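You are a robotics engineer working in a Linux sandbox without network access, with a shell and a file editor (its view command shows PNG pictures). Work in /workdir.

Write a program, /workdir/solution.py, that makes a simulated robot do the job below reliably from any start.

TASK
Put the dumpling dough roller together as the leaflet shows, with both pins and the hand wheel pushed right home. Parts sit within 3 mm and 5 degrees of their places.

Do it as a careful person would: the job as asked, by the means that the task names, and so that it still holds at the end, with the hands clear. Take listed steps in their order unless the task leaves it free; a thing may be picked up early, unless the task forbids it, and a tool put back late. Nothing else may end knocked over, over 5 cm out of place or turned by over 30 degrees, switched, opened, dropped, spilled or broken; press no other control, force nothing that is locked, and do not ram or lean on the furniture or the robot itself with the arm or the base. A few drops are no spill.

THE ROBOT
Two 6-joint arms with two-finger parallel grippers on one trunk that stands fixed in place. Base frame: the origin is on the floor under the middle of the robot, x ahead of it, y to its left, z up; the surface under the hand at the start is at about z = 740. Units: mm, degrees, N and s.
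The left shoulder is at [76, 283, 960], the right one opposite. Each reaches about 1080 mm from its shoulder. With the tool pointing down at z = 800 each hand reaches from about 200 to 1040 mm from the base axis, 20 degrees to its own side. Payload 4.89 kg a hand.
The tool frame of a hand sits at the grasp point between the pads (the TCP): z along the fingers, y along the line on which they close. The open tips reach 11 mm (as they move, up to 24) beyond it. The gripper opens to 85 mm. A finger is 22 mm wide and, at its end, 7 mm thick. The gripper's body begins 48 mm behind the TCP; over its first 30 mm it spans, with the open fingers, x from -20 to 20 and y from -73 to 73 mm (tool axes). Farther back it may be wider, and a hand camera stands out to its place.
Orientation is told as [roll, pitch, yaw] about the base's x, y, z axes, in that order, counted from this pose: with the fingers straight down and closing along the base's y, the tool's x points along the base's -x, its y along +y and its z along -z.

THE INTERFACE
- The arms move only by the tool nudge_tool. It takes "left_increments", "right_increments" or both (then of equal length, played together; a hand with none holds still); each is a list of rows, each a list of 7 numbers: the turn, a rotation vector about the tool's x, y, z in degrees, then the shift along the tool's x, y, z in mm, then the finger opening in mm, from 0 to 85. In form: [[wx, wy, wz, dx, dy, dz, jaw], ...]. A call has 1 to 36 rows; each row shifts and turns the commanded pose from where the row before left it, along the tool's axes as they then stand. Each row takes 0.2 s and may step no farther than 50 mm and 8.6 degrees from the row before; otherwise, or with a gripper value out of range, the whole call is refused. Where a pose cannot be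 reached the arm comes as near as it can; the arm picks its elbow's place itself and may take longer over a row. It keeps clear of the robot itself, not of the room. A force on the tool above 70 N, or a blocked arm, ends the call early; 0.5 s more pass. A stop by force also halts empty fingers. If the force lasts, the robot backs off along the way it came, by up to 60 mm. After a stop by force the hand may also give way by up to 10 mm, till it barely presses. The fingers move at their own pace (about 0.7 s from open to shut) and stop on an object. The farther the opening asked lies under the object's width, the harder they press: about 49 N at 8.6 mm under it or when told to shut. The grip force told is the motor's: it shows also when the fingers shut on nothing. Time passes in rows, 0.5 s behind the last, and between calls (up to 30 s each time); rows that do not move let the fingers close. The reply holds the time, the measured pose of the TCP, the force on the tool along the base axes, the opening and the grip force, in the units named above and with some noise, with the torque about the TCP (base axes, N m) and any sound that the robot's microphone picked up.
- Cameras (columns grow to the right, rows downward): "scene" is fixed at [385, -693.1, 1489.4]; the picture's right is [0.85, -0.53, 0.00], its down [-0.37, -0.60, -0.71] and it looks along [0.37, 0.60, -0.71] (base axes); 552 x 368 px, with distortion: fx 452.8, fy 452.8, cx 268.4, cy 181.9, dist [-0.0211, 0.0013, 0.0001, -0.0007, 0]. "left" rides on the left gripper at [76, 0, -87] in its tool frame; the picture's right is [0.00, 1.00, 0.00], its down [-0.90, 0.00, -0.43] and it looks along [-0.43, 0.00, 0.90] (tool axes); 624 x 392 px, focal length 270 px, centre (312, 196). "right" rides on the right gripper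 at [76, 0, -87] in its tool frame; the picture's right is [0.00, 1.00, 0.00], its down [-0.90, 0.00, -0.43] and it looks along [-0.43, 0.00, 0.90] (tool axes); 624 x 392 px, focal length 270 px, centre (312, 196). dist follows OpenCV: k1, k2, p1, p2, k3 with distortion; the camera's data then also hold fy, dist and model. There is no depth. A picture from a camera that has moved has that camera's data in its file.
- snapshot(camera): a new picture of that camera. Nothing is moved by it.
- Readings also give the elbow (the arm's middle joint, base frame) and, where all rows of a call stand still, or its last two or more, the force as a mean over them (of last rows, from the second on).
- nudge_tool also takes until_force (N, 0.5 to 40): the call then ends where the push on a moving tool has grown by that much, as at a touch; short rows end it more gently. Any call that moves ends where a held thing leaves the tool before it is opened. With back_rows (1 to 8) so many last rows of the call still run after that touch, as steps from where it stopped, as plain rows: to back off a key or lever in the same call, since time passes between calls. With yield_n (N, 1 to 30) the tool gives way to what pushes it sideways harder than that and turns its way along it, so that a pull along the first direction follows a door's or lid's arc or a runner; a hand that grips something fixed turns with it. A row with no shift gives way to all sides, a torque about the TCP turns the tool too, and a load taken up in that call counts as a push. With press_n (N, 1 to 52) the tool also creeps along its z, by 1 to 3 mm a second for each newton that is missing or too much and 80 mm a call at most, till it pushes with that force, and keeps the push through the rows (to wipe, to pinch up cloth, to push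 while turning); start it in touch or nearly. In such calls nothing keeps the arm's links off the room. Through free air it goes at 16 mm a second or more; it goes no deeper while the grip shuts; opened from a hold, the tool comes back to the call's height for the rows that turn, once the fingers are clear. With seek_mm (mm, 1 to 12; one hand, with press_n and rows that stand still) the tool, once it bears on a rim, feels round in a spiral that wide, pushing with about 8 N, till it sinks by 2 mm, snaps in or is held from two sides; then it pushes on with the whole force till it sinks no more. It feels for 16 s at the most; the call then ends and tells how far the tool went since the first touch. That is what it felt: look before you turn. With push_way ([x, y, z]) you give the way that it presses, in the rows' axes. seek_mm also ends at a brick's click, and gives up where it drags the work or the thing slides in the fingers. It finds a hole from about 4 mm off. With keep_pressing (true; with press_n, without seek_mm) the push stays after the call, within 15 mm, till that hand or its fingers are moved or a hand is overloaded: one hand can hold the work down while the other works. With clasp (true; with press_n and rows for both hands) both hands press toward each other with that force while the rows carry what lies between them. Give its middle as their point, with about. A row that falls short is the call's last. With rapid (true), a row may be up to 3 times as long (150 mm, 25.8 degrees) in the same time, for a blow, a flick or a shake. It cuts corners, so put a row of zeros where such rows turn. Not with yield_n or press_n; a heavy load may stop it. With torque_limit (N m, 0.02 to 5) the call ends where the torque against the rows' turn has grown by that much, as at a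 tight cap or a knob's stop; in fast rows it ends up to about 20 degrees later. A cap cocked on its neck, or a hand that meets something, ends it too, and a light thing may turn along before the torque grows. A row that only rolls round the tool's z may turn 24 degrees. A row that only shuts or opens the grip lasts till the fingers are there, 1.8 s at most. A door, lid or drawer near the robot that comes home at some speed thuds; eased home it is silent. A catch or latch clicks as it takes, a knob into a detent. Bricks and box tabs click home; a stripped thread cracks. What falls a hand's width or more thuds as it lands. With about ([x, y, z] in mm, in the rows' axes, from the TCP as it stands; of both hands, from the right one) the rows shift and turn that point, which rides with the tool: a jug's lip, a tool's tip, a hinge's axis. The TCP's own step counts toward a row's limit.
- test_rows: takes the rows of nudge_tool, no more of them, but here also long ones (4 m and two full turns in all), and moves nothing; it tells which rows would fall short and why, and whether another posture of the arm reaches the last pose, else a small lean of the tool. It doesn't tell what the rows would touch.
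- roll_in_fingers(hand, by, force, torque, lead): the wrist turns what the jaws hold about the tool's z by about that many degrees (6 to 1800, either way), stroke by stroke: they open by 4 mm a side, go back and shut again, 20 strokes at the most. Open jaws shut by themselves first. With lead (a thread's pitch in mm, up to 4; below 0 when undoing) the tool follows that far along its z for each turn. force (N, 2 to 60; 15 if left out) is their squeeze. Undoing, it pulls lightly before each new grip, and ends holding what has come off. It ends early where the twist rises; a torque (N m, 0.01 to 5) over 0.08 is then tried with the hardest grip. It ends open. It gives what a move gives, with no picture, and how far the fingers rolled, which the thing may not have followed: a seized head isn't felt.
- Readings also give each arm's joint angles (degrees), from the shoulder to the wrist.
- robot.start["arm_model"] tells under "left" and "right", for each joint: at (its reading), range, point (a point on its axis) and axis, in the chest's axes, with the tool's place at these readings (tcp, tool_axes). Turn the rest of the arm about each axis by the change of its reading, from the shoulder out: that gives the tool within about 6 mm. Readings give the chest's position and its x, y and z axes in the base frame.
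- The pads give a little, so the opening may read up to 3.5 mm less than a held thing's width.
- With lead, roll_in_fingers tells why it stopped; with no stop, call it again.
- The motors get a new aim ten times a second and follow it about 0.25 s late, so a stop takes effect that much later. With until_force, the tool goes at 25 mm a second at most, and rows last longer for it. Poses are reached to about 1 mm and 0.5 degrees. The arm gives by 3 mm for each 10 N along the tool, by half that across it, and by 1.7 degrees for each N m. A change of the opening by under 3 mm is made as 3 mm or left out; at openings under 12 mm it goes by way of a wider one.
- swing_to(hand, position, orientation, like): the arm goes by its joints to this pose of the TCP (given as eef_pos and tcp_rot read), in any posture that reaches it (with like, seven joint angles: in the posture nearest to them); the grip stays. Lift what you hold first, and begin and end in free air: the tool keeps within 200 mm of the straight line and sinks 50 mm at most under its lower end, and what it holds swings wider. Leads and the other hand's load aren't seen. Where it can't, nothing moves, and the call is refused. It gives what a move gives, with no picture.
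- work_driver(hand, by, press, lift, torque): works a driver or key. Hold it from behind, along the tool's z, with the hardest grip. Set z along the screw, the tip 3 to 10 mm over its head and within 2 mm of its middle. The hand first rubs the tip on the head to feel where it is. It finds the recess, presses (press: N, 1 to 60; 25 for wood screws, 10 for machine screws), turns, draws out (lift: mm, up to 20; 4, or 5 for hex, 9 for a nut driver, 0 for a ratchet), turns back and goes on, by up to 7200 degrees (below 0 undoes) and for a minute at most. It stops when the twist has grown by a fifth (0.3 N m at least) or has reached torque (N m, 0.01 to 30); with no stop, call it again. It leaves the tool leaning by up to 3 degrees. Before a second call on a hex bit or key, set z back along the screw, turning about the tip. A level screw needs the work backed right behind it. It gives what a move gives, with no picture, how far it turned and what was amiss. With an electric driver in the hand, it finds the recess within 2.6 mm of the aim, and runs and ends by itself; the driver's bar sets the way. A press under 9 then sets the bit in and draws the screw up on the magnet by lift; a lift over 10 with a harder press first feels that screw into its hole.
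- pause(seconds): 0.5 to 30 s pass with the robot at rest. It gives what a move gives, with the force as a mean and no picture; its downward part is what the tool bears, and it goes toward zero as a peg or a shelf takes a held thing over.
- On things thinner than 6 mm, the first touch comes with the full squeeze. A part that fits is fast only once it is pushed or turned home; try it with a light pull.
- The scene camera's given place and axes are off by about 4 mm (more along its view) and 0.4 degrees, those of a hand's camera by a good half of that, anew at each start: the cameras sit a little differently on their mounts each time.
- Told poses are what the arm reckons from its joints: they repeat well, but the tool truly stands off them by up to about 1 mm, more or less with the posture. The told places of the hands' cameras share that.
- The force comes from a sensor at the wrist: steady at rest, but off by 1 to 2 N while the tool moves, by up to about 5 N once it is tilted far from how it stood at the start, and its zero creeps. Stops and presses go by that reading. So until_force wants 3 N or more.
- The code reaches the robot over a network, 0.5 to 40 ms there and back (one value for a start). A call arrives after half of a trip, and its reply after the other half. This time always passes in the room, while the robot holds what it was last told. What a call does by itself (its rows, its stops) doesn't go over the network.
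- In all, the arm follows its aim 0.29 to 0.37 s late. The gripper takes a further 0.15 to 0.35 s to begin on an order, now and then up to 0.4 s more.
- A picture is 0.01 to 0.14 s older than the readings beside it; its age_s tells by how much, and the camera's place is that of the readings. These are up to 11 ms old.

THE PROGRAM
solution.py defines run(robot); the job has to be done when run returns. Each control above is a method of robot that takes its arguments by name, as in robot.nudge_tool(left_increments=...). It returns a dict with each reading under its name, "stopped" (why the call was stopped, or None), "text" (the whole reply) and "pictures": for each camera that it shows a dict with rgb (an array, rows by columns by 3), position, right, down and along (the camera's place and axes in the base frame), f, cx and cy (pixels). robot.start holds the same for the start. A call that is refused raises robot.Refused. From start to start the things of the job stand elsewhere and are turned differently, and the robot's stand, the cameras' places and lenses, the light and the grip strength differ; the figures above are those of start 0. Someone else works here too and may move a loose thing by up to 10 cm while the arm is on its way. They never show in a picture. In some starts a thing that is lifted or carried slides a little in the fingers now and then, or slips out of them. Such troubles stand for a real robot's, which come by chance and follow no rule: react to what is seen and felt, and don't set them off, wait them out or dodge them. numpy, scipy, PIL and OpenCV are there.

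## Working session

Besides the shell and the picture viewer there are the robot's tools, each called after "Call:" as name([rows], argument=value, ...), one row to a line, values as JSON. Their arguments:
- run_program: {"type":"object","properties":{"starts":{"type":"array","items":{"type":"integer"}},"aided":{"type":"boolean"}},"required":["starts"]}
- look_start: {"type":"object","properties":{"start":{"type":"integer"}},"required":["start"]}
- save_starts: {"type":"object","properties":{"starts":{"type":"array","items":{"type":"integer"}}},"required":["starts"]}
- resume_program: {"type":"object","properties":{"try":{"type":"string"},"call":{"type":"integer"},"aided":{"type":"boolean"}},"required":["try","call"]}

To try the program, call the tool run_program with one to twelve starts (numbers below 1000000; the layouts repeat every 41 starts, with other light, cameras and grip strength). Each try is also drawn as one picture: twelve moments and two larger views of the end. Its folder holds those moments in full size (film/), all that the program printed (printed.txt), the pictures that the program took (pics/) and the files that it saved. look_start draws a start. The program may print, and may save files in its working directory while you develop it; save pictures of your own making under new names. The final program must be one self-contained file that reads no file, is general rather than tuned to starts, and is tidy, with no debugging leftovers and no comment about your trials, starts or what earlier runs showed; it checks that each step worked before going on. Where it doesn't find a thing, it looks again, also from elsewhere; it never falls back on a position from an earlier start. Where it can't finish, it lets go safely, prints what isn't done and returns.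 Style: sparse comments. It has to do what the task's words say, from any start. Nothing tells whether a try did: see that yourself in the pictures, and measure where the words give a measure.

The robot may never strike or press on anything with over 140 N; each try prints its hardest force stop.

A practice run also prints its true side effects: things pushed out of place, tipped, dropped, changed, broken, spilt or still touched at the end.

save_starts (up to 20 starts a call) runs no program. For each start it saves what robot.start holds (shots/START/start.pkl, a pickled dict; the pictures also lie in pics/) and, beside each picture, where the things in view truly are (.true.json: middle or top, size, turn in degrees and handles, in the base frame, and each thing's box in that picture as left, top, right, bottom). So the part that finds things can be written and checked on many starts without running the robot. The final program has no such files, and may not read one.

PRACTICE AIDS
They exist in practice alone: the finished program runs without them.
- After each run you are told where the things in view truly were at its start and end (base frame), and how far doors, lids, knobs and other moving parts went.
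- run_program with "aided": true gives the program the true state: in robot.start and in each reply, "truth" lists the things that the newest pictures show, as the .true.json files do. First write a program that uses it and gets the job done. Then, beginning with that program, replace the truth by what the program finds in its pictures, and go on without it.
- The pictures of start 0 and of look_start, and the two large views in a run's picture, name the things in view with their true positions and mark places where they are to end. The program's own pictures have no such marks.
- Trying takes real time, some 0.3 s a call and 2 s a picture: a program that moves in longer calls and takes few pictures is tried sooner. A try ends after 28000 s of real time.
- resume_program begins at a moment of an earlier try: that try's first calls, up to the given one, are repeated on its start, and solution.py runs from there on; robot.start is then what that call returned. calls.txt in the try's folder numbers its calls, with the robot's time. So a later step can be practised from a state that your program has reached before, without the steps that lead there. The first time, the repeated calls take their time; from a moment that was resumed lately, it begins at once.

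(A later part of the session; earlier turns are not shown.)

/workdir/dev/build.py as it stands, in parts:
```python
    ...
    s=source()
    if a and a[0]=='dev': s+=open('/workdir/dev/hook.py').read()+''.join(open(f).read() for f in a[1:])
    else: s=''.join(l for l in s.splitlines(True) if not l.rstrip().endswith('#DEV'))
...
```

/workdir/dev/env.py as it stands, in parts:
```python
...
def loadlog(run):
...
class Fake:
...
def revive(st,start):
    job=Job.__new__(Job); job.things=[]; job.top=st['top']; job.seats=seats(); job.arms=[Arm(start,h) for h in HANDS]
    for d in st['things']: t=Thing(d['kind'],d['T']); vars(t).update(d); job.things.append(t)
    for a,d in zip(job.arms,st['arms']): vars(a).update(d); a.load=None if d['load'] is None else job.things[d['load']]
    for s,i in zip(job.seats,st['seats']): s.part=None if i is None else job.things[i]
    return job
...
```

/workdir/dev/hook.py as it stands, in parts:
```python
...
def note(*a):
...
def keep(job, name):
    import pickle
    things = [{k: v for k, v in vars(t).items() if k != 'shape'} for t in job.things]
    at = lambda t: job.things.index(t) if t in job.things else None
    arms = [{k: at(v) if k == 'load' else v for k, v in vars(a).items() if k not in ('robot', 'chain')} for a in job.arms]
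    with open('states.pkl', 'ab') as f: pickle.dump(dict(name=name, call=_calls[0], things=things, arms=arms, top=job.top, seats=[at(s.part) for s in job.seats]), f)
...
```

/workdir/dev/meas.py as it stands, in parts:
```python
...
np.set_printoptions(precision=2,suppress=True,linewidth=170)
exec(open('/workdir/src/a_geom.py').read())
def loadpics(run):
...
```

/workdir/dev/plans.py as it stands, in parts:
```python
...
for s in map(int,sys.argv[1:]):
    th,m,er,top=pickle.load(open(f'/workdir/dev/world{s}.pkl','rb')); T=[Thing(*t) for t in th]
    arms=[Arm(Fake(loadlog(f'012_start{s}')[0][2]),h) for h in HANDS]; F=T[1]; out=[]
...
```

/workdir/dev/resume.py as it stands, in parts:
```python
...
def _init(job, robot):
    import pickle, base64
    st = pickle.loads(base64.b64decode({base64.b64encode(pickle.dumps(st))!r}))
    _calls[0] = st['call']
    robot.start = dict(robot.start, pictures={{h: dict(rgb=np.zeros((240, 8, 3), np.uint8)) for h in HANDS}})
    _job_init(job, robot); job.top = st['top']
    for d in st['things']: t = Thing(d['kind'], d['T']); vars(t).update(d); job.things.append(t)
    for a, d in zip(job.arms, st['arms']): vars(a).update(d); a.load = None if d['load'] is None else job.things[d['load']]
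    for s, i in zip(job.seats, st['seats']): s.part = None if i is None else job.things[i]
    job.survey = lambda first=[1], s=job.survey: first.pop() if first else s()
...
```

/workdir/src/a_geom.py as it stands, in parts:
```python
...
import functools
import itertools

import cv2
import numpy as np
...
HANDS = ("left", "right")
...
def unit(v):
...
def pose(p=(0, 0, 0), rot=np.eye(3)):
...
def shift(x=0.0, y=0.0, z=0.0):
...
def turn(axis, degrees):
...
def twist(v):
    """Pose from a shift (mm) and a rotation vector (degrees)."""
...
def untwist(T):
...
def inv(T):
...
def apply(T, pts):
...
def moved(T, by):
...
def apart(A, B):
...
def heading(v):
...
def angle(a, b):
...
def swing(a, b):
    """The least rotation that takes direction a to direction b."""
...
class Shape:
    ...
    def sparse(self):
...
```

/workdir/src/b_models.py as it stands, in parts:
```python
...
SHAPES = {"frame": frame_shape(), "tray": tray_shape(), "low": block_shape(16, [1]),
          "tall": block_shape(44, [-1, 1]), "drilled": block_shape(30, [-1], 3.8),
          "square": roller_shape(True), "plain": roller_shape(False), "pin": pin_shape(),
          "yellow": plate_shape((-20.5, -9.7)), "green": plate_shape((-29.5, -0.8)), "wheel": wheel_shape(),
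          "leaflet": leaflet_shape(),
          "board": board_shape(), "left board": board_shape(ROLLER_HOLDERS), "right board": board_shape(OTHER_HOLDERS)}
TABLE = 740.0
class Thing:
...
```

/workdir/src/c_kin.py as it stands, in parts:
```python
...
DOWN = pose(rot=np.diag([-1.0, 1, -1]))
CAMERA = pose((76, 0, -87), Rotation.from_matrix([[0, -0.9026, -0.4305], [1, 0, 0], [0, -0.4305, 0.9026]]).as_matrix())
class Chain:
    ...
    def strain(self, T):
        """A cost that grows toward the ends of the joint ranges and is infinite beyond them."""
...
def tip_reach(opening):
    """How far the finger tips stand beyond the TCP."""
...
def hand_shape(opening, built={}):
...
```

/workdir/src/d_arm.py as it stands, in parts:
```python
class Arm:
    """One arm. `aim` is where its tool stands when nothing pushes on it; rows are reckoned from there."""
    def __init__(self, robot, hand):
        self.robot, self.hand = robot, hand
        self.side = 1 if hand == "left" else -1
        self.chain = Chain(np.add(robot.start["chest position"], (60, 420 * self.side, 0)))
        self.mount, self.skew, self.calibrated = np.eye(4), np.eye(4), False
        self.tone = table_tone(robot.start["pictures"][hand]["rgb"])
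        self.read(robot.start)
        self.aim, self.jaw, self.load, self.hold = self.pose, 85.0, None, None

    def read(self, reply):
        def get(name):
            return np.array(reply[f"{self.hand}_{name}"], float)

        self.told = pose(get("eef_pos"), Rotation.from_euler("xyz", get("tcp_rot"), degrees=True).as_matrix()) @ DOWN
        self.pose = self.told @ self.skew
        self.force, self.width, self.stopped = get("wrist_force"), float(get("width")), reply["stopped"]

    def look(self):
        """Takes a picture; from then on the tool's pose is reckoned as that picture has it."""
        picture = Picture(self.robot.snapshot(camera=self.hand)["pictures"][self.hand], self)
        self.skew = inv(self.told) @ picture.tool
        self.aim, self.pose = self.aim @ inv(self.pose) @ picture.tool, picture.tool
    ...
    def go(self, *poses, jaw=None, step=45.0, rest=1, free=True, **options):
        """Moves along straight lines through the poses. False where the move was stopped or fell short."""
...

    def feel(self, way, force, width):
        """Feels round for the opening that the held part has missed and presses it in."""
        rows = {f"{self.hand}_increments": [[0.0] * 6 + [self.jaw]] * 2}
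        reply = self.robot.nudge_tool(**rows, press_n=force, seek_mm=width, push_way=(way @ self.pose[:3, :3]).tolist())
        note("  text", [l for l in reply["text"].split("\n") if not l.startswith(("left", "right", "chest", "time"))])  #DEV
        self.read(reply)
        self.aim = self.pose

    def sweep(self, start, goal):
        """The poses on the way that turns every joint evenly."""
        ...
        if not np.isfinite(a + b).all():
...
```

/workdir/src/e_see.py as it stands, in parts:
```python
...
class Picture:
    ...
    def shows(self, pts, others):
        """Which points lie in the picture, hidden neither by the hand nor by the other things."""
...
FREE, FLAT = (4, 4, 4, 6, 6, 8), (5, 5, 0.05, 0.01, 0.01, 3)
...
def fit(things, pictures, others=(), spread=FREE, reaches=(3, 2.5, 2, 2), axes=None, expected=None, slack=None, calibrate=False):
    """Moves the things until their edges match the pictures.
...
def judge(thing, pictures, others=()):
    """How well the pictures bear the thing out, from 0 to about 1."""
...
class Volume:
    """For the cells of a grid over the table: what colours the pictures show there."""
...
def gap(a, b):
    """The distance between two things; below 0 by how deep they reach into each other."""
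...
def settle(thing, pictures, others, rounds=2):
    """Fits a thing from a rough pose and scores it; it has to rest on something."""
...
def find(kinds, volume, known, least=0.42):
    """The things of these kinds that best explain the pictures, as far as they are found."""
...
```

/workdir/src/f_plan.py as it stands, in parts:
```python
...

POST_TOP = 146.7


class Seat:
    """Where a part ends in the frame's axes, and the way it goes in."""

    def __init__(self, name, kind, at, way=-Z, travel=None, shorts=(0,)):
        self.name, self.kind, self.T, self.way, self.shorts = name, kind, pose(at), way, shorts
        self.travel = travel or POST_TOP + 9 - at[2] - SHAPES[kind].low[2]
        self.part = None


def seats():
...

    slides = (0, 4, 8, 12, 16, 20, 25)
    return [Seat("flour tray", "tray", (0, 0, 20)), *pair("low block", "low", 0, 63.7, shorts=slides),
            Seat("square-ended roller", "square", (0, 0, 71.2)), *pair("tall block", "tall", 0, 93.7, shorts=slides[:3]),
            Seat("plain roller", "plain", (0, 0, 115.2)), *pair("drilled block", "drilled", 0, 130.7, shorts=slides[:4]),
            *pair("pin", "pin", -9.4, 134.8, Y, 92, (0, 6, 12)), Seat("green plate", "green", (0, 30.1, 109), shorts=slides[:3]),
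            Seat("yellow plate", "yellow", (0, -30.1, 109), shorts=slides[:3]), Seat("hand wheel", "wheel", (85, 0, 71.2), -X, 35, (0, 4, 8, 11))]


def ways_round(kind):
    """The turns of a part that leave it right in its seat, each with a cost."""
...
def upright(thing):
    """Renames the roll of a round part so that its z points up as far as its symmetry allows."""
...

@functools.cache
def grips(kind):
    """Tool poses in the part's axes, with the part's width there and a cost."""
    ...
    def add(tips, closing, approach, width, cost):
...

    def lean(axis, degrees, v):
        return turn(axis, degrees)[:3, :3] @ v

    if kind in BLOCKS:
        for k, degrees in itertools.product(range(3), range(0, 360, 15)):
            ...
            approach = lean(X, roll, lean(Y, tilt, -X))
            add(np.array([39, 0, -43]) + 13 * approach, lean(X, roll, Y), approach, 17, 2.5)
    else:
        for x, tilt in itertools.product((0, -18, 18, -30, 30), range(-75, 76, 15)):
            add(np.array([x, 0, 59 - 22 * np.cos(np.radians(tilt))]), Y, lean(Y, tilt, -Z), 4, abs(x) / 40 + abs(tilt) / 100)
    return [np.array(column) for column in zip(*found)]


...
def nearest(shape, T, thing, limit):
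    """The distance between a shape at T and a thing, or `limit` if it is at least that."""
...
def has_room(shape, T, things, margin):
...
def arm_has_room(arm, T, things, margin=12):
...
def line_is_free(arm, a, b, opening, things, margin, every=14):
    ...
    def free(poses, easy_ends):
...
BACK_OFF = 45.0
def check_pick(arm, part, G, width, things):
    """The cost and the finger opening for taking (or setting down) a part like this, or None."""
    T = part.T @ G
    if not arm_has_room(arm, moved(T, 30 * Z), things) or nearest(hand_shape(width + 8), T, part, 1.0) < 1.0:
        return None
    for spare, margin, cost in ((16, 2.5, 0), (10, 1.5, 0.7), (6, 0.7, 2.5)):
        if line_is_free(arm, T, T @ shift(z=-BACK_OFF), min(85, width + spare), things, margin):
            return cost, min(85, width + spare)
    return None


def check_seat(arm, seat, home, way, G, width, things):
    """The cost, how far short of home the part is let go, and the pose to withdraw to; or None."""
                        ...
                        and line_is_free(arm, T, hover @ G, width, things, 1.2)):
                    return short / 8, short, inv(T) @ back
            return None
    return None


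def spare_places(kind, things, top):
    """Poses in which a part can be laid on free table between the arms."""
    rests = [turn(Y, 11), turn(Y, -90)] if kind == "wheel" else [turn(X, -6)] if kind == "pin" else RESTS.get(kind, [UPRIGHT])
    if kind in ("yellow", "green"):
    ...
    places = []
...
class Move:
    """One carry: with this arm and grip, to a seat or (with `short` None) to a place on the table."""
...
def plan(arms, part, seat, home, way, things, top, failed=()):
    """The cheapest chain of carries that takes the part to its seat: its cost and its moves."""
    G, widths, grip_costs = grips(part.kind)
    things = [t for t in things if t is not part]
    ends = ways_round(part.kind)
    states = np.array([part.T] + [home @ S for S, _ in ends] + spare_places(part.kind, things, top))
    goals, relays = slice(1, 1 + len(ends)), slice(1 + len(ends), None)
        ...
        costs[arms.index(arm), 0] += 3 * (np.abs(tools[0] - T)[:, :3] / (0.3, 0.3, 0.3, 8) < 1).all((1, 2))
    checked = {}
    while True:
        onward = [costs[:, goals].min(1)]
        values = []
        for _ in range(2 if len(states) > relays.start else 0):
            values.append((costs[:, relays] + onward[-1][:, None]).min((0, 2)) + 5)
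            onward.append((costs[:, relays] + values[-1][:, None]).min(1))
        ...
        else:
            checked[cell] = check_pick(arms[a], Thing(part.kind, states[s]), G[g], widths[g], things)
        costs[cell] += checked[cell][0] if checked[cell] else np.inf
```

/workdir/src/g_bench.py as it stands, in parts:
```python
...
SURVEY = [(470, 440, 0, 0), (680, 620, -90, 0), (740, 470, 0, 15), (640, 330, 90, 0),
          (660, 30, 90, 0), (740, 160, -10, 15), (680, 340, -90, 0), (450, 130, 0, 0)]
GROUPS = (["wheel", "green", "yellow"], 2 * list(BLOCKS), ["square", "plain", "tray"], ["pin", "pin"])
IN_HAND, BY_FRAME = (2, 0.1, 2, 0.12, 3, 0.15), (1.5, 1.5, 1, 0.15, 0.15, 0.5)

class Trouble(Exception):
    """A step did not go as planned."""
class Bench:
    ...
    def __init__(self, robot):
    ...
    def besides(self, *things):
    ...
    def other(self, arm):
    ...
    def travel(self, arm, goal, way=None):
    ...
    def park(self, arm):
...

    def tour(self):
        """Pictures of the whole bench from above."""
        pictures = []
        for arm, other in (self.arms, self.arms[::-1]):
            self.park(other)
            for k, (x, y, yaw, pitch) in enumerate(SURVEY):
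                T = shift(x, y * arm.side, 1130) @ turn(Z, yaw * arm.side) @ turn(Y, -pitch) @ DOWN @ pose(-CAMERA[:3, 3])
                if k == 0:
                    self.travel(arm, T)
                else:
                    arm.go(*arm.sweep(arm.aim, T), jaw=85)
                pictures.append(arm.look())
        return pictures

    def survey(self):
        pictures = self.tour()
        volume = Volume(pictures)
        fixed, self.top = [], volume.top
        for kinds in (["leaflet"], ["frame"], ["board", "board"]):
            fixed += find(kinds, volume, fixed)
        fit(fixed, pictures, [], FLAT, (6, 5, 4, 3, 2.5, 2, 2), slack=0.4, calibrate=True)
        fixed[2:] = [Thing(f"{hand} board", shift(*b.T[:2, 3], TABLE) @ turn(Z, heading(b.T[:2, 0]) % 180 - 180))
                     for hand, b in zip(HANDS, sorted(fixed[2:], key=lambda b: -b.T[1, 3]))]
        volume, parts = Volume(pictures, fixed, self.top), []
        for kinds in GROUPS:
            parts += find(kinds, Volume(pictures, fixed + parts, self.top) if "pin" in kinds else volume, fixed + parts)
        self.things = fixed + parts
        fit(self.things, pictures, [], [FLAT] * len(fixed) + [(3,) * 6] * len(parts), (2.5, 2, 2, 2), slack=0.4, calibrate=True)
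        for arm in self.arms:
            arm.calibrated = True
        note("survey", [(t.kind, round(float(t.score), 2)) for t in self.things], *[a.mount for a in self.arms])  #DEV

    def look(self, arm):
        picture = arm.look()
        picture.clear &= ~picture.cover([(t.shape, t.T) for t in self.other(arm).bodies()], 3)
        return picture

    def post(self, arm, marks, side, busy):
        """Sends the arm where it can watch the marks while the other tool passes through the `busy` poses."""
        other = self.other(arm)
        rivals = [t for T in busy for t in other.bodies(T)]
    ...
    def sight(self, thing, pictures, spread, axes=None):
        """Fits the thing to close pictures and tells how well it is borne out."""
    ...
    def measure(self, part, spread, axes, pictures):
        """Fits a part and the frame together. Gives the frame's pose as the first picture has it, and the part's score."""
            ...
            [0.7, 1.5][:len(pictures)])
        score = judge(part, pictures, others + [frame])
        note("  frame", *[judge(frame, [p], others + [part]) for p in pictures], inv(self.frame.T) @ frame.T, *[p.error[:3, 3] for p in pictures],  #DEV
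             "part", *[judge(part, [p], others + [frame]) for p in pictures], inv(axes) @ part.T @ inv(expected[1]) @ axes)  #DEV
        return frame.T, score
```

```bash
cd /workdir; python3 - <<'E'
s=open('src/f_plan.py').read()
s=s.replace('''POST_TOP = 146.7
''','''POST_TOP, HOVER = 146.7, 8.0
''')
s=s.replace('''    def __init__(self, name, kind, at, way=-Z, travel=None, shorts=(0,)):
        self.name, self.kind, self.T, self.way, self.shorts = name, kind, pose(at), way, shorts
        self.travel = travel or POST_TOP + 9 - at[2] - SHAPES[kind].low[2]
        self.part = None
''','''    def __init__(self, name, kind, at, way=-Z, depth=None, shorts=(0,)):
        self.name, self.kind, self.T, self.way, self.shorts = name, kind, pose(at), way, shorts
        self.depth = depth or POST_TOP - at[2] - SHAPES[kind].low[2]
        self.travel, self.part = self.depth + HOVER, None
''')
s=s.replace('''"""Where a part ends in the frame's axes, and the way it goes in."""''','''"""Where a part ends in the frame's axes, the way it goes in, how deep, and how far short it may be let go."""''')
s=s.replace('''Seat("flour tray", "tray", (0, 0, 20))''','''Seat("flour tray", "tray", (0, 0, 20), depth=14)''')
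s=s.replace('''Y, 92, (0, 6, 12))''','''Y, 83, (0, 6, 12, 20, 28, 36))''').replace("-X, 35, (0, 4, 8, 11))","-X, 25.5, (0, 4, 8, 11, 14))")
s=s.replace('''            add(np.array([39, 0, -43]) + 13 * approach, lean(X, roll, Y), approach, 17, 2.5)
''','''            add(np.array([39, 0, -43]) + 13 * approach, lean(X, roll, Y), approach, 17, 2.5)
        for roll in range(0, 180, 30):
            add(-5.7 * X, lean(X, roll, Y), X, 30, 2.5)
''')
s=s.replace('''@functools.cache
def grips''','''def righted(part):
    """The pose that the closing fingers bring a part to: they pull a wheel that leans on its handle upright."""
    axis = part.T[:3, 0]
    if part.kind != "wheel" or not 0.08 < abs(axis[2]) < 0.3:
        return part.T
    foot = part.T[:3, 3] + 7.4 * axis - 59.5 * unit(Z - axis[2] * axis)
    return pose(foot) @ swing(axis, axis * (1, 1, 0)) @ pose(-foot) @ part.T


def lean(axis, degrees, v):
    return turn(axis, degrees)[:3, :3] @ v


@functools.cache
def grips''')
s=s.replace('''    def lean(axis, degrees, v):
        return turn(axis, degrees)[:3, :3] @ v

''','')
s=s.replace('''    T = part.T @ G
    if not arm_has_room(arm, moved(T, 30 * Z), things) or nearest(hand_shape(width + 8), T, part, 1.0) < 1.0:
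        return None
    for spare, margin, cost in ((16, 2.5, 0), (10, 1.5, 0.7), (6, 0.7, 2.5)):
        if line_is_free(arm, T, T @ shift(z=-BACK_OFF), min(85, width + spare), things, margin):
            return cost, min(85, width + spare)
    return None
''','''    T = righted(part) @ G
    width += 2 * apart(T, part.T @ G)[0]
    if not arm_has_room(arm, moved(T, 30 * Z), things) or nearest(hand_shape(width + 8), T, part, 1.0) < 1.0:
        return None
    for spare, margin, cost in ((16, 2.5, 0), (10, 1.5, 0.7), (6, 0.7, 2.5)):
        if line_is_free(arm, T, T @ shift(z=-BACK_OFF), min(85, width + spare), things, margin):
            return cost, min(85, width + spare)
    return None
''')
s=s.replace('''                    return short / 8, short, inv(T) @ back
            return None
    return None
''','''                    return short / 8, short, inv(T) @ back
            if not line_is_free(arm, hover @ G, hover @ G, width, things, 1.2):
                break
    return None
''')
s=s.replace("rests = [turn(Y, 11), turn(Y, -90)] if","rests = [turn(Y, 11), turn(Y, 114)] if")
s=s.replace('''    things = [t for t in things if t is not part]
    ends = ways_round(part.kind)
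    states = np.array([part.T] + ''','''    things, holder = [t for t in things if t is not part], [arm for arm in arms if arm.load is part]
    if holder:
        G, widths, grip_costs = np.r_[G, [inv(holder[0].hold)]], np.r_[widths, holder[0].grip.width], np.r_[grip_costs, 0]
    ends = ways_round(part.kind)
    states = np.array([righted(part)] + ''')
s=s.replace('''    checked = {}
    while True:''','''    checked = {}
    if holder:
        costs[:, 0], costs[:, 1:, -1] = np.inf, np.where([[arm in holder] for arm in arms], costs[:, 1:, -1], np.inf)
        cell = arms.index(holder[0]), 0, len(G) - 1
        costs[cell], checked[cell] = 0, (0, None)
    while True:''')
s=s.replace("check_pick(arms[a], Thing(part.kind, states[s]), G[g]","check_pick(arms[a], Thing(part.kind, states[s]) if s else part, G[g]")
s+='''

def pushes(arms, part, home, way, short, things):
    """Ways to push a part home with the finger tips, best first: the arm, its opening, and its pose with the part home."""
    opening, reach = {"wheel": (16, 10.5), "pin": (0, 54.5)}.get(part.kind, (0, part.shape.high[2]))
    hand, things, tries = hand_shape(opening), [t for t in things if t is not part], []
    for roll, tilt, flip in itertools.product(range(0, 360, 15), (0, 15, 30, 45, 60, 70, 78, 90, 102, 115), (1, -1)):
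        closing = lean(way, roll, unit(np.cross(way, X + 0.3 * Y + 0.1 * Z)) if abs(way[2]) > 0.7 else np.cross(way, Z))
        approach = lean(closing, tilt, way)
        x = flip * np.cross(closing, approach)
        tip = home[:3, 3] - reach * way - 11 * np.sign(np.round(x @ way, 3)) * x + 4 * (tilt > 85) * approach
        tries.append(pose(tip - tip_reach(opening) * approach, np.c_[x, flip * closing, approach]))
    tries = np.array(tries)
    costs = np.array([arm.chain.strain(tries) for arm in arms]) + 3 * (1 + tries[:, 2, 2]) + 6 * np.maximum(-tries[:, :3, 2] @ way + 0.1, 0)
    seated = Thing(part.kind, moved(part.T, short * way))
    for a, k in zip(*np.unravel_index(np.argsort(costs, None)[:np.isfinite(costs).sum()], costs.shape)):
        overlap = nearest(hand, tries[k], seated, 0.0)
        T = moved(tries[k], 1.1 * min(overlap + 0.8, 0) * way)
        start = moved(T, -(short + 7) * way)
        if (overlap > (-9 if part.kind == "pin" else -1) and line_is_free(arms[a], start, moved(T, 3 * way), opening, things, 1.0)
                and line_is_free(arms[a], start, start @ shift(z=-BACK_OFF), opening, things + [part], 2.0)):
            yield arms[a], opening, T
'''
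open('src/f_plan.py','w').write(s)

s=open('src/d_arm.py').read()
a=s.index('    def feel('); b=s.index('    def sweep(')
s=s[:a]+s[b:]
s=s.replace("self.aim, self.jaw, self.load, self.hold = self.pose, 85.0, None, None","self.aim, self.jaw = self.pose, 85.0\n        self.load, self.hold, self.grip = None, None, None")
s=s.replace('''reply["stopped"]

''','''reply["stopped"]
        for line in reply["text"].split("\\n"):  #DEV
            if not line.startswith(("left", "right", "chest", "time")) and "by as much as was asked" not in line: note("  TEXT", line[:200])  #DEV

''',1)
open('src/d_arm.py','w').write(s)

s=open('src/g_bench.py').read()
a=s.index('    def tour(self'); b=s.index('    def look(self')
s=s[:a]+'''    def tour(self):
        """Pictures of the whole bench from above, by each hand that is free."""
        pictures = []
        for arm in self.arms:
            if arm.load:
                continue
            self.park(self.other(arm))
            for k, (x, y, yaw, pitch) in enumerate(SURVEY):
                T = shift(x, y * arm.side, 1130) @ turn(Z, yaw * arm.side) @ turn(Y, -pitch) @ DOWN @ pose(-CAMERA[:3, 3])
                if k == 0:
                    self.travel(arm, T)
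                else:
                    arm.go(*arm.sweep(arm.aim, T), jaw=85)
                pictures.append(arm.look())
        return pictures

    def move_frame(self, T):
        change = shift(*T[:2, 3], TABLE) @ turn(Z, heading(T[:2, 0])) @ inv(self.frame.T)
        for thing in [self.frame] + [t for t in self.things if t.built]:
            thing.T = change @ thing.T

    def missing(self, kinds):
        return [kind for kind, n in Counter(kinds).items() for _ in range(n - sum(t.kind == kind for t in self.things))]

    def belied(self, thing, pictures):
        """Whether new pictures show that a thing has gone; if it has not, its pose is refreshed."""
        others, again = self.besides(thing), Thing(thing.kind, thing.T)
        if sum(p.shows(apply(thing.T, thing.shape.inside), others).mean() for p in pictures
               if np.linalg.norm(p.T[:3, 3] - thing.middle) < 520) < 1.5:
            return False
        settle(again, pictures, others)
        note("  again", thing.kind, thing.score, again.score, *apart(thing.T, again.T))  #DEV
        if again.score < 0.8 * thing.score:
            return True
        if thing is self.frame:
            self.move_frame(again.T)
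        else:
            thing.T = again.T
        return False

    def find_furniture(self, pictures):
        volume = Volume(pictures)
        fixed, self.top = [], volume.top
        for kinds in (["leaflet"], ["frame"], ["board", "board"]):
            fixed += find(kinds, volume, fixed)
        fit(fixed, pictures, [], FLAT, (6, 5, 4, 3, 2.5, 2, 2), slack=0.4, calibrate=True)
        fixed[2:] = [Thing(f"{hand} board", shift(*b.T[:2, 3], TABLE) @ turn(Z, heading(b.T[:2, 0]) % 180 - 180))
                     for hand, b in zip(HANDS, sorted(fixed[2:], key=lambda b: -b.T[1, 3]))]
        self.things = fixed

    def survey(self):
        """Looks over the bench and finds whatever is not known, or is no longer where it was."""
        pictures, first = self.tour(), not self.things
        if first:
            self.find_furniture(pictures)
        else:
            loads = [arm.load for arm in self.arms]
            self.things = [t for t in self.things if t.built or t in loads or t.shape.radius > 110 or not self.belied(t, pictures)]
            if self.belied(self.frame, pictures):
                others = [t for t in self.besides(self.frame) if not t.built]
                for frame in find(["frame"], Volume(pictures, others, self.top), others, 0.3):
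                    self.move_frame(frame.T)
        volume = None
        for kinds in filter(None, map(self.missing, GROUPS)):
            volume = Volume(pictures, self.things, self.top) if volume is None or "pin" in kinds else volume
            self.things += find(kinds, volume, self.things)
        if first:
            fit(self.things, pictures, [], [FLAT if t.shape.radius > 110 else (3,) * 6 for t in self.things], (2.5, 2, 2, 2),
                slack=0.4, calibrate=True)
            for arm in self.arms:
                arm.calibrated = True
        note("survey", *[f"{t.kind} {t.score:.2f}" for t in self.things if t.score], self.missing(sum(GROUPS, [])))  #DEV

'''+s[b:]
s=s.replace("IN_HAND, BY_FRAME = (2, 0.1, 2, 0.12, 3, 0.15), (1.5","ON_TABLE, BY_FRAME = (1.5, 1.5, 0.6, 1, 1, 2), (1.5")
s=s.replace('''        score = judge(part, pictures, others + [frame])
''','''        score = judge(part, pictures, others + [frame])
        if judge(frame, pictures, others + [part]) < 0.5:
            note("  no frame", judge(frame, pictures, others + [part]))  #DEV
            raise Trouble("the frame is not where it was")
        if np.any(np.greater(apart(frame.T, self.frame.T), (2.5, 0.8))):
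            note("  FRAME MOVED")  #DEV
            self.move_frame(frame.T)
''')
open('src/g_bench.py','w').write(s)
s=open('src/a_geom.py').read()
s=s.replace("import itertools\n","import itertools\nfrom collections import Counter\n")
open('src/a_geom.py','w').write(s)
E
cat > src/h_job.py <<'E'


# ---------------------------------------------------------------- the job

PECKS = [(0, 0), (0, 0)] + [(r * np.cos(a), r * np.sin(a)) for r, n in ((0.7, 6), (1.3, 8)) for a in np.arange(n) * 4.4]


class Job(Bench):
    def pick(self, move, part):
        arm, before = move.arm, part.T
        self.travel(arm, righted(part) @ move.G @ shift(z=-BACK_OFF))
        arm.go(jaw=move.opening)
        score = self.sight(part, [self.look(arm)], ON_TABLE)
        note("  pick", score, part.score, inv(before) @ part.T)  #DEV
        if score < 0.62 * part.score:
            part.T = before
            raise Trouble(f"the {part.kind} part is not where it was")
        if np.any(np.greater(apart(before, part.T), (4, 6))):
            return
        grip = righted(part) @ move.G
        above = grip @ shift(z=8 - BACK_OFF)
        self.failed.append((arm, grip))
        arm.go(above)
        if not arm.go(grip, until_force=7) and apart(arm.pose, grip)[0] > 2.5:
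            note("  pick stopped", inv(grip) @ arm.pose, arm.force)  #DEV
            arm.go(above)
            raise Trouble("the fingers met something")
        arm.go(jaw=move.width - 12, rest=2, free=False)
        arm.load, arm.hold, arm.grip = part, inv(move.G), move
        if not self.holds(arm):
            note("  closed", arm.width, move.width, inv(grip) @ arm.pose, arm.force)  #DEV
            arm.load = None
            arm.go(jaw=move.opening, rest=2)
            arm.go(above)
            raise Trouble("the grip missed")
        if not arm.go(moved(arm.aim, 30 * Z), step=8):
            raise Trouble("the part could not be lifted")
        note("  lifted", arm.width - move.width, arm.force)  #DEV

    def holds(self, arm):
        return max(arm.grip.width - 4.5, 1.5) < arm.width < arm.grip.width + 2.5

    def in_hand(self, arm):
        """Sets the held part where the pads allow it to be, and tells how far it may have slid, in the tool's axes."""
        part, G = arm.load, arm.grip.G
        if part.kind == "tray" or part.kind == "wheel" and arm.grip.width > 13:
            part.T = arm.pose @ arm.hold
            return 2, 0.4, 2, 1.5, 3, 1.5
        part.T = arm.pose @ twist(untwist(arm.hold @ G) * (1, 0, 1, 0, 1, 0)) @ inv(G)
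        return 2, 0.1, 2, 0.12, 3, 0.15

    def let_go(self, arm, spare, back):
        arm.load.T, arm.load = arm.pose @ arm.hold, None
        arm.go(jaw=arm.grip.width + spare, rest=3, free=False)
        arm.go(arm.aim @ back, step=12)

    def lay_down(self, move):
        arm, part = move.arm, move.arm.load
        self.travel(arm, moved(move.target, 30 * Z) @ inv(arm.hold))
        picture = self.look(arm)
        self.sight(part, [picture], self.in_hand(arm), arm.pose)
        arm.hold = inv(arm.pose) @ part.T
        down = move.target @ inv(arm.hold)
        arm.go(moved(down, 20 * Z))
        arm.go(moved(down, -8 * Z), until_force=4, step=5, free=False)
        note("  laid", inv(move.target) @ arm.pose @ arm.hold, arm.force)  #DEV
        if (arm.pose - down)[2, 3] > 6:
            arm.go(moved(down, 30 * Z))
            raise Trouble("something lies where the part was to be set down")
        self.let_go(arm, 10, shift(z=-BACK_OFF))
        self.sight(part, [self.look(arm)], (3, 3, 1, 3, 3, 4))
        note("  lies", inv(move.target) @ part.T)  #DEV

    def follow_shaft(self, seat, F, pictures):
        """Turns the wheel's seat with the square end of the roller."""
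        roller = next(t for t in self.things if t.kind == "square")
        roller.T, before = F @ inv(self.frame.T) @ roller.T, seat.T
        score = self.sight(roller, pictures, (1, 0.4, 0.4, 12, 0.2, 0.2), pose(roller.T[:3, 3], F[:3, :3]))
        seen = untwist(inv(F) @ roller.T)
        roll = (heading((inv(F) @ roller.T)[1:3, 1]) + 45) % 90 - 45
        seat.T = pose(seat.T[:3, 3]) @ turn(X, roll)
        roller.T = self.frame.T @ shift(seen[0], 0, seat.T[2, 3]) @ turn(X, roll)
        note("  shaft", score, seen, roll)  #DEV
        return (heading((inv(before) @ seat.T)[1:3, 1]) + 45) % 90 - 45

    def insert(self, move, seat):
        arm, eye, part = move.arm, self.other(move.arm), move.arm.load
        F, inside, planned = self.frame.T, inv(self.frame.T) @ move.target, inv(move.G)
        across = np.eye(3)[seat.way == 0]

        def tool(short, aside=(0, 0)):
            return F @ moved(inside, np.dot(aside, across) - short * seat.way) @ inv(arm.hold)

        def left():
            return (inside - inv(F) @ arm.pose @ arm.hold)[:3, 3] @ seat.way

        self.travel(arm, tool(seat.travel))
        marks = apply(move.target, part.shape.sparse[30::6])
        ahead = marks @ F[:3, :3] @ seat.way
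        marks = np.vstack([marks[ahead >= np.median(ahead)] - seat.travel * F[:3, :3] @ seat.way, marks[::4]])
        watchers = [arm] + [eye] * self.post(eye, marks, arm.pose[:3, 1], [arm.pose, tool(move.short)])
        for aside in PECKS:
            for _ in range(3):
                pictures = [self.look(a) for a in watchers]
                F, score = self.measure(part, self.in_hand(arm), arm.pose, pictures)
                arm.hold = inv(arm.pose) @ part.T
                if seat.kind == "wheel":
                    inside = inside @ turn(X, self.follow_shaft(seat, F, pictures))
                if np.any(np.greater(apart(arm.hold, planned), (5, 7))):
                    note("  SLID", arm.hold @ inv(planned))  #DEV
                    return
                if np.all(np.less(apart(arm.pose, tool(seat.travel)), (4, 2))):
                    break
                arm.go(tool(seat.travel), rest=2)
            arm.go(tool(seat.travel - 4, aside), rest=2)
            arm.aim = arm.pose
            arm.go(tool(move.short or -6, aside), until_force=5, step=10, free=False)
            note("  in", left(), move.short, F[:3, :3].T @ arm.force, inv(F @ inside) @ arm.pose @ arm.hold)  #DEV
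            if move.short + 2 < left() < seat.depth - 2 and seat.kind != "tray":
                arm.go(moved(arm.aim, (left() - (move.short or -6)) * F[:3, :3] @ seat.way), until_force=12, yield_n=3, step=5, free=False)
                note("  on", left(), F[:3, :3].T @ arm.force, inv(F @ inside) @ arm.pose @ arm.hold)  #DEV
            if not self.holds(arm):
                raise Trouble("the part left the fingers")
            if left() < move.short + 2:
                break
            arm.go(moved(arm.aim, (left() - seat.travel) * F[:3, :3] @ seat.way), step=10)
        else:
            raise Trouble(f"the {seat.name} does not go in")
        if seat.kind == "pin" and not move.short:
            arm.go(tool(-10), until_force=15, step=2, free=False)
        self.let_go(arm, 5, move.back)
        self.make_fast(seat, part, inside, watchers)

    def inspect(self, seat, part, inside, watchers):
        """The frame's pose, and how the part is off its seat in the frame's axes."""
        pictures, fits = [self.look(a) for a in watchers], []
        for start in [part.T] + [self.frame.T @ inside] * (apart(part.T, self.frame.T @ inside)[0] > 5):
            part.T = start
            F, score = self.measure(part, np.r_[1 + 2 * np.abs(seat.way), 1 + 9 * (seat.kind == "wheel"), 1, 1], pose(part.T[:3, 3], self.frame.T[:3, :3]), pictures)
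            fits.append((score, F, inv(F) @ part.T))
        score, F, seen = max(fits, key=lambda found: found[0])
        part.T = self.frame.T @ seen
        off = np.r_[(seen - inside)[:3, 3], untwist(seen @ inv(inside))[3:]]
        note("  seated", score, off)  #DEV
        return F, off

    def make_fast(self, seat, part, inside, watchers):
        """Checks a part that has been let go in its seat, and pushes it home where it is short."""
        for attempt in range(4):
            F, off = self.inspect(seat, part, inside, watchers)
            short = -off[:3] @ seat.way
            if np.abs(off[:3] + short * seat.way).max() > 2.6 or np.abs(off[3:] * (1 - np.abs(seat.way))).max() > 4:
                return
            if short < (0.8 if seat.kind in ("pin", "wheel") else 2):
                part.built, seat.part = True, part
                return
            if attempt == 3 or seat.kind == "tray":
                return
            watchers = self.push(seat, part, F, short, 10 + 8 * attempt)

    def push(self, seat, part, F, short, force):
        way = F[:3, :3] @ seat.way
        for arm, opening, T in itertools.islice(pushes(self.arms, part, F @ seat.T, way, short, self.things), 1):
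            start, eye = moved(T, -(short + 7) * way), self.other(arm)
            note("  push", arm.hand, inv(F @ seat.T) @ T, force)  #DEV
            self.park(eye)
            self.travel(arm, start @ shift(z=-BACK_OFF))
            arm.go(jaw=opening)
            arm.go(start, until_force=6)
            arm.go(moved(T, (2 + force / 4) * way), until_force=force, step=2, free=False)
            note("  pushed", (arm.pose - T)[:3, 3] @ way, bool(arm.stopped), F[:3, :3].T @ arm.force)  #DEV
            part.T = moved(part.T, (short + min((arm.pose - T)[:3, 3] @ way, 0)) * way)
            arm.go(start, start @ shift(z=-BACK_OFF), step=10)
            marks = apply(part.T, part.shape.sparse[30::6])
            return [arm] + [eye] * self.post(eye, marks, np.cross(way, Z if abs(way[2]) < 0.7 else F[:3, 1]), [arm.pose])
        raise Trouble(f"the {seat.name} cannot be pushed home")

    def advance(self, seat):
        """Takes the next step toward filling the seat: a pick, a setting down to grip anew, or the putting in."""
        keep(self, seat.name)  #DEV
        held, options = [arm.load for arm in self.arms if arm.load], []
        for part in held or [t for t in self.things if t.kind == seat.kind and not t.built]:
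            if not held:
                upright(part)
            options.append((*plan(self.arms, part, seat, self.frame.T @ seat.T, self.frame.T[:3, :3] @ seat.way,
                                  self.things, self.top, self.failed), part))
        cost, moves, part = min(options, key=lambda option: option[0], default=(0, [], None))
        if not moves:
            raise Trouble(f"no grip serves for the {seat.name}" if part else f"the {seat.name} is not to be seen")
        move = moves[0]
        note(" " * bool(held) + seat.name, cost, len(moves), move.arm.hand, "short", move.short, *[] if held else ["at", part.T[:3, 3], "G", move.G])  #DEV
        self.park(self.other(move.arm))
        if not held:
            self.pick(move, part)
        elif move.short is None:
            self.lay_down(move)
        else:
            self.insert(move, seat)

    def recover(self):
        for arm in self.arms:
            if arm.load and not self.holds(arm):
                self.things.remove(arm.load)
                arm.load = None
            self.park(arm)
        self.survey()

    def fill(self, seat):
        self.failed, troubles = [], 0
        for _ in range(24):
            try:
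                self.advance(seat)
            except Trouble as trouble:
                note("TROUBLE", trouble)  #DEV
                troubles += 1
                if troubles > 3:
                    raise
                self.recover()
            if seat.part:
                return
        raise Trouble(f"the {seat.name} does not stay in its place")


def run(robot):
    job = Job(robot)
    try:
        job.survey()
        for seat in job.seats:
            if not seat.part:
                job.fill(seat)
        for arm in job.arms:
            job.park(arm)
    except Trouble as trouble:
        note("GAVE UP", trouble)  #DEV
        print(trouble)
    keep(job, "end")  #DEV
E
python3 - <<'E'
s=open('/workdir/dev/hook.py').read()
s=s.replace("arms = [{k: at(v) if k == 'load' else v for","arms = [{k: at(v) if k == 'load' else (v and dict(vars(v), arm=None)) if k == 'grip' else v for")
open('/workdir/dev/hook.py','w').write(s)
for f in ('resume','env'):
    s=open(f'/workdir/dev/{f}.py').read()
    s=s.replace("a.load = None if d['load'] is None else job.things[d['load']]","a.load = None if d['load'] is None else job.things[d['load']]; a.grip = d.get('grip') and Move(**dict(d['grip'], arm=a))")
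    s=s.replace("a.load=None if d['load'] is None else job.things[d['load']]","a.load=None if d['load'] is None else job.things[d['load']]; a.grip=d.get('grip') and Move(**dict(d['grip'],arm=a))")
    open(f'/workdir/dev/{f}.py','w').write(s)
E
sed -i 's/T=\[Thing(\*t) for t in th\]$/T=[Thing(*t) for t in th]/' dev/plans.py; (python3 dev/plans.py 0 1 2 13 > /tmp/p1.txt &  python3 dev/plans.py 9 12 21 35 > /tmp/p2.txt; wait); cat /tmp/p1.txt /tmp/p2.txt | sed 's/ (0s)//g'
```

```text
0 [ 744.   51. -112.] tray 0.6 l1>0; low 2.6 l2>0s16 (3s); low 2.7 l15>0s16 (1s); square 0.0 l2>0; tall 0.0 l1>0; tall 0.0 l1>0; plain 0.0 l3>0; drilled 0.7 l1>0s4 (1s); drilled 0.7 l2>0s4; pin 0.0 r1>0; pin 0.0 l1>0; green 0.1 r0>0; yellow 0.0 r0>0; wheel inf  (2s)
1 [676.  51.   9.] tray 0.6 l1>0; low 2.6 l1>0s16 (5s); low 2.6 l1>0s16 (2s); square 0.0 l1>0; tall 0.0 l0>0; tall 7.3 l46>45 l0>0; plain 0.0 l3>0; drilled 0.7 l0>0s4 (2s); drilled 0.7 l14>0s4 (1s); pin 0.0 l1>0 (4s); pin 2.5 r40>0 (4s); green 0.0 r0>0; yellow 0.0 l0>0; wheel inf  (2s)
2 [812.  31.  91.] tray 0.6 l0>0; low 2.7 l2>0s16 (3s); low 2.6 l3>0s16 (2s); square 0.0 l9>0; tall 0.1 l5>15; tall 0.0 l1>0; plain 0.0 l1>0; drilled 0.7 r1>0s4 (1s); drilled 0.7 l3>0s4; pin 1.3 r15>42 (1s); pin 1.4 l24>15 (1s); green 0.2 r0>0; yellow 0.4 l15>15; wheel 2.4 r18>15s14
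13 [897. -83. 116.] tray 0.7 r8>0; low 5.3 r30>30s25 (3s); low 4.0 l15>15s25 (2s); square 5.3 l11>0 r15>15; tall 0.2 r15>15 (1s); tall 1.0 l30>30; plain inf  (1s); drilled 1.2 r29>15s4 (1s); drilled 1.3 l20>30s4; pin inf ; pin 6.2 r1>6 l6>40 (1s); green 1.5 r15>15; yellow inf ; wheel 2.4 r16>15s14
9 [791.  73. -61.] tray 0.6 l2>0; low 2.6 l1>0s16 (3s); low 15.1 l2>0 l45>45 l30>60 (1s); square 0.0 l4>0; tall 0.0 l0>0; tall 0.0 l0>0; plain 0.0 l1>0; drilled 0.7 l1>0s4 (1s); drilled 0.7 l1>0s4 (1s); pin 0.0 l3>0; pin 0.0 r3>0; green 1.2 l30>30; yellow 0.0 l0>0; wheel 6.9 r49>48
12 [ 687.  -73. -170.] tray 0.6 l1>0; low 2.6 l2>0s16 (3s); low 13.1 l38>60 r30>60 (1s); square 0.0 l1>0; tall 0.0 l0>0; tall 0.0 l0>0; plain 0.0 l1>0; drilled 0.7 l0>0s4 (2s); drilled 0.7 l1>0s4 (1s); pin 0.0 r5>0; pin 0.0 r1>0; green 0.0 r0>0; yellow 0.0 r0>0; wheel 1.0 r0>0s8
21 [807. -32.  33.] tray 0.6 r2>0; low 2.6 l1>0s16 (3s); low 12.6 l31>60 l30>60 (1s); square 2.2 l29>33 (2s); tall 0.0 l0>0; tall 0.2 l15>15; plain inf  (2s); drilled 0.7 l0>0s4 (2s); drilled 13.7 l15>15 l45>45 l15>15s4 (1s); pin 0.0 r1>0; pin 0.2 r1>20; green 0.0 r0>0; yellow 0.1 r0>0; wheel inf  (1s)
35 [ 855. -174.  -95.] tray 0.6 r1>0; low 3.6 r2>0s16 (2s); low 8.4 l0>0 r0>0s16 (1s); square 0.6 r26>21; tall 0.0 r0>0; tall 9.3 l45>45 r45>45; plain 6.2 l19>21 r0>0; drilled 0.7 r1>0s4 (1s); drilled 0.8 r17>0s4; pin 0.0 r0>0; pin 0.0 r1>0; green 0.4 r15>15; yellow 0.0 r0>0; wheel 1.0 r0>0s8
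```

```bash
cd /workdir; cat > dev/why.py <<'E'
def why_pick(arms,w,T):
    G,W,C=grips(w.kind); T=[t for t in T if t is not w]
    print(w.kind,w.T[:3,3].round(),'x',w.T[:3,0].round(2),'z',w.T[:3,2].round(2),'near',[(t.kind,round(gap(w,t))) for t in T if gap(w,t)<40])
    for arm in arms:
        why=Counter(); good=[]
        for g in range(len(G)):
            t=righted(w)@G[g]; h=hand_shape(W[g]+6)
            if t[2,2]>0.2: continue
            if apply(t,h.corners)[:,2].min()<TABLE+.7: r='table'
            elif not np.isfinite(arm.chain.strain(t)+arm.chain.strain(t@shift(z=-BACK_OFF))): r='reach'
            elif not arm_has_room(arm,t,T): r='arm'
            elif not arm_has_room(arm,moved(t,30*Z),T): r='lift'
            elif nearest(hand_shape(W[g]+8+2*apart(t,w.T@G[g])[0]),t,w,1)<1: r='self'
            elif not check_pick(arm,w,G[g],W[g],T): r=next((x.kind for x in T if not line_is_free(arm,t,t@shift(z=-BACK_OFF),W[g]+6,[x],.7)),'?')
            else: r='ok'; good.append((round(angle(t[:3,2],-Z)),int(W[g])))
            why[r]+=1
        print('  ',arm.hand,dict(why),sorted(set(good))[:6])
def why_seat(arms,seat,F,T):
    G,W,C=grips(seat.kind); way=F[:3,:3]@seat.way
    for arm in arms:
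      for k,(S,_) in enumerate(ways_round(seat.kind)):
        why=Counter(); home=F@seat.T@S; hover=moved(home,-seat.travel*way)
        for g in range(len(G)):
            t=home@G[g]
            if t[2,2]>0.2 or apply(t,hand_shape(W[g]).corners)[:,2].min()<TABLE+.7: continue
            if not np.isfinite(arm.chain.strain(t)+arm.chain.strain(hover@G[g])): r='reach'
            elif not has_room(SHAPES[seat.kind],hover,[x for x in T if not x.built and x.kind!='frame'],2): r='hover'
            elif not arm_has_room(arm,t,T) or not arm_has_room(arm,hover@G[g],T): r='arm'
            elif check_seat(arm,seat,home,way,G[g],W[g],T): r='ok'
            else: r=next((x.kind for x in T if not line_is_free(arm,moved(t,-seat.shorts[-1]*way),hover@G[g],W[g]+5,[x],1.2)),'back')
            why[r]+=1
        print('  seat',arm.hand,k,dict(why))
def at_seat(s,n):
    th,m,er,top=pickle.load(open(f'/workdir/dev/world{s}.pkl','rb')); T=[Thing(*t) for t in th]; F=T[1].T
    for seat in seats()[:n]:
        p=min([t for t in T if t.kind==seat.kind and not t.built],key=lambda t:abs(t.T[2,3]-760)+angle(t.T[:3,2],Z)); p.T=F@seat.T; p.built=True
    ps=[t for t in T if t.kind==seats()[n].kind and not t.built]
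    for p in ps: upright(p)
    return T,F,ps,top
E
cat > /tmp/a.py <<'E'
exec(open('/workdir/dev/env.py').read()); exec(open('/workdir/dev/why.py').read())
arms=[Arm(Fake(loadlog('012_start0')[0][2]),h) for h in HANDS]
for s,n in ((0,13),(21,13),(13,6),(21,6),(9,2),(12,2),(21,2),(21,8)):
    T,F,ps,top=at_seat(s,n); print(s,end=' '); why_pick(arms,ps[0],T)
    if (s,n)==(21,13): why_seat(arms,seats()[n],F,[t for t in T if t is not ps[0]])
E
python3 /tmp/a.py
```

```text
0 wheel [ 946. -239.  771.] x [-0.4   0.14 -0.91] z [ 0.86 -0.3  -0.42] near [('leaflet', 18), ('right board', 34)]
   left {'table': 32, 'reach': 28, 'arm': 12} []
   right {'table': 32, 'reach': 28, 'arm': 12} []
21 wheel [ 930. -373.  800.] x [-0.88  0.48 -0.01] z [-0.01  0.01  1.  ] near [('right board', 1)]
   left {'reach': 52, 'table': 52} []
   right {'ok': 20, 'reach': 31, 'table': 52, 'arm': 1} [(1, 12), (15, 12), (30, 12), (45, 12), (60, 12)]
  seat left 0 {'reach': 46, 'hover': 20}
  seat left 1 {'reach': 73, 'arm': 4, 'ok': 12, 'frame': 4, 'leaflet': 1}
  seat left 2 {'reach': 77, 'arm': 4, 'ok': 10, 'frame': 4, 'back': 2}
  seat left 3 {'reach': 74, 'hover': 20}
  seat right 0 {'reach': 66}
  seat right 1 {'reach': 94}
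  seat right 2 {'reach': 97}
  seat right 3 {'reach': 94}
13 plain [960. 216. 768.] x [-0.99 -0.11 -0.01] z [-0.   -0.01  1.  ] near [('left board', 0)]
   left {'table': 132, 'reach': 63, 'left board': 25} []
   right {'table': 132, 'reach': 88} []
21 plain [888. 285. 768.] x [-0.86 -0.52 -0.  ] z [-0. -0.  1.] near [('leaflet', 40), ('left board', 0)]
   left {'table': 132, 'reach': 27, 'left board': 61} []
   right {'table': 132, 'reach': 88} []
9 low [731. 376. 755.] x [1.   0.06 0.04] z [ 0.04  0.01 -1.  ] near [('left board', -1), ('square', 16)]
   left {'left board': 28, 'square': 18, 'arm': 7, 'table': 146, 'reach': 20, 'ok': 7} [(2, 41), (13, 41), (17, 41), (32, 41)]
   right {'reach': 73, 'arm': 7, 'table': 146} []
12 low [596. 371. 754.] x [-0.07  0.94 -0.34] z [-0.02 -0.34 -0.94] near [('left board', 0)]
   left {'table': 155, 'ok': 35, 'reach': 4, 'left board': 10} [(5, 41), (11, 41), (20, 24), (20, 41), (23, 24), (25, 41)]
   right {'table': 155, 'reach': 36, 'arm': 13} []
21 low [748. 390. 748.] x [-0.05 -1.    0.  ] z [ 0.01 -0.   -1.  ] near [('left board', 10)]
   left {'table': 183, 'reach': 11, 'ok': 30, 'tall': 1, 'square': 1} [(1, 24), (1, 41), (14, 24), (15, 41), (16, 24), (29, 24)]
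   right {'table': 183, 'reach': 43} []
21 drilled [818.  86. 752.] x [-0.02 -0.01 -1.  ] z [ 0.08 -1.    0.01] near [('frame', 2), ('left board', 9), ('square', 25)]
   left {'table': 184, 'frame': 28, 'arm': 4, 'reach': 18, 'left board': 2, 'ok': 12} [(14, 30), (15, 41), (30, 41), (45, 41)]
   right {'table': 184, 'frame': 20, 'arm': 14, 'reach': 28, 'ok': 2} [(14, 30)]
```

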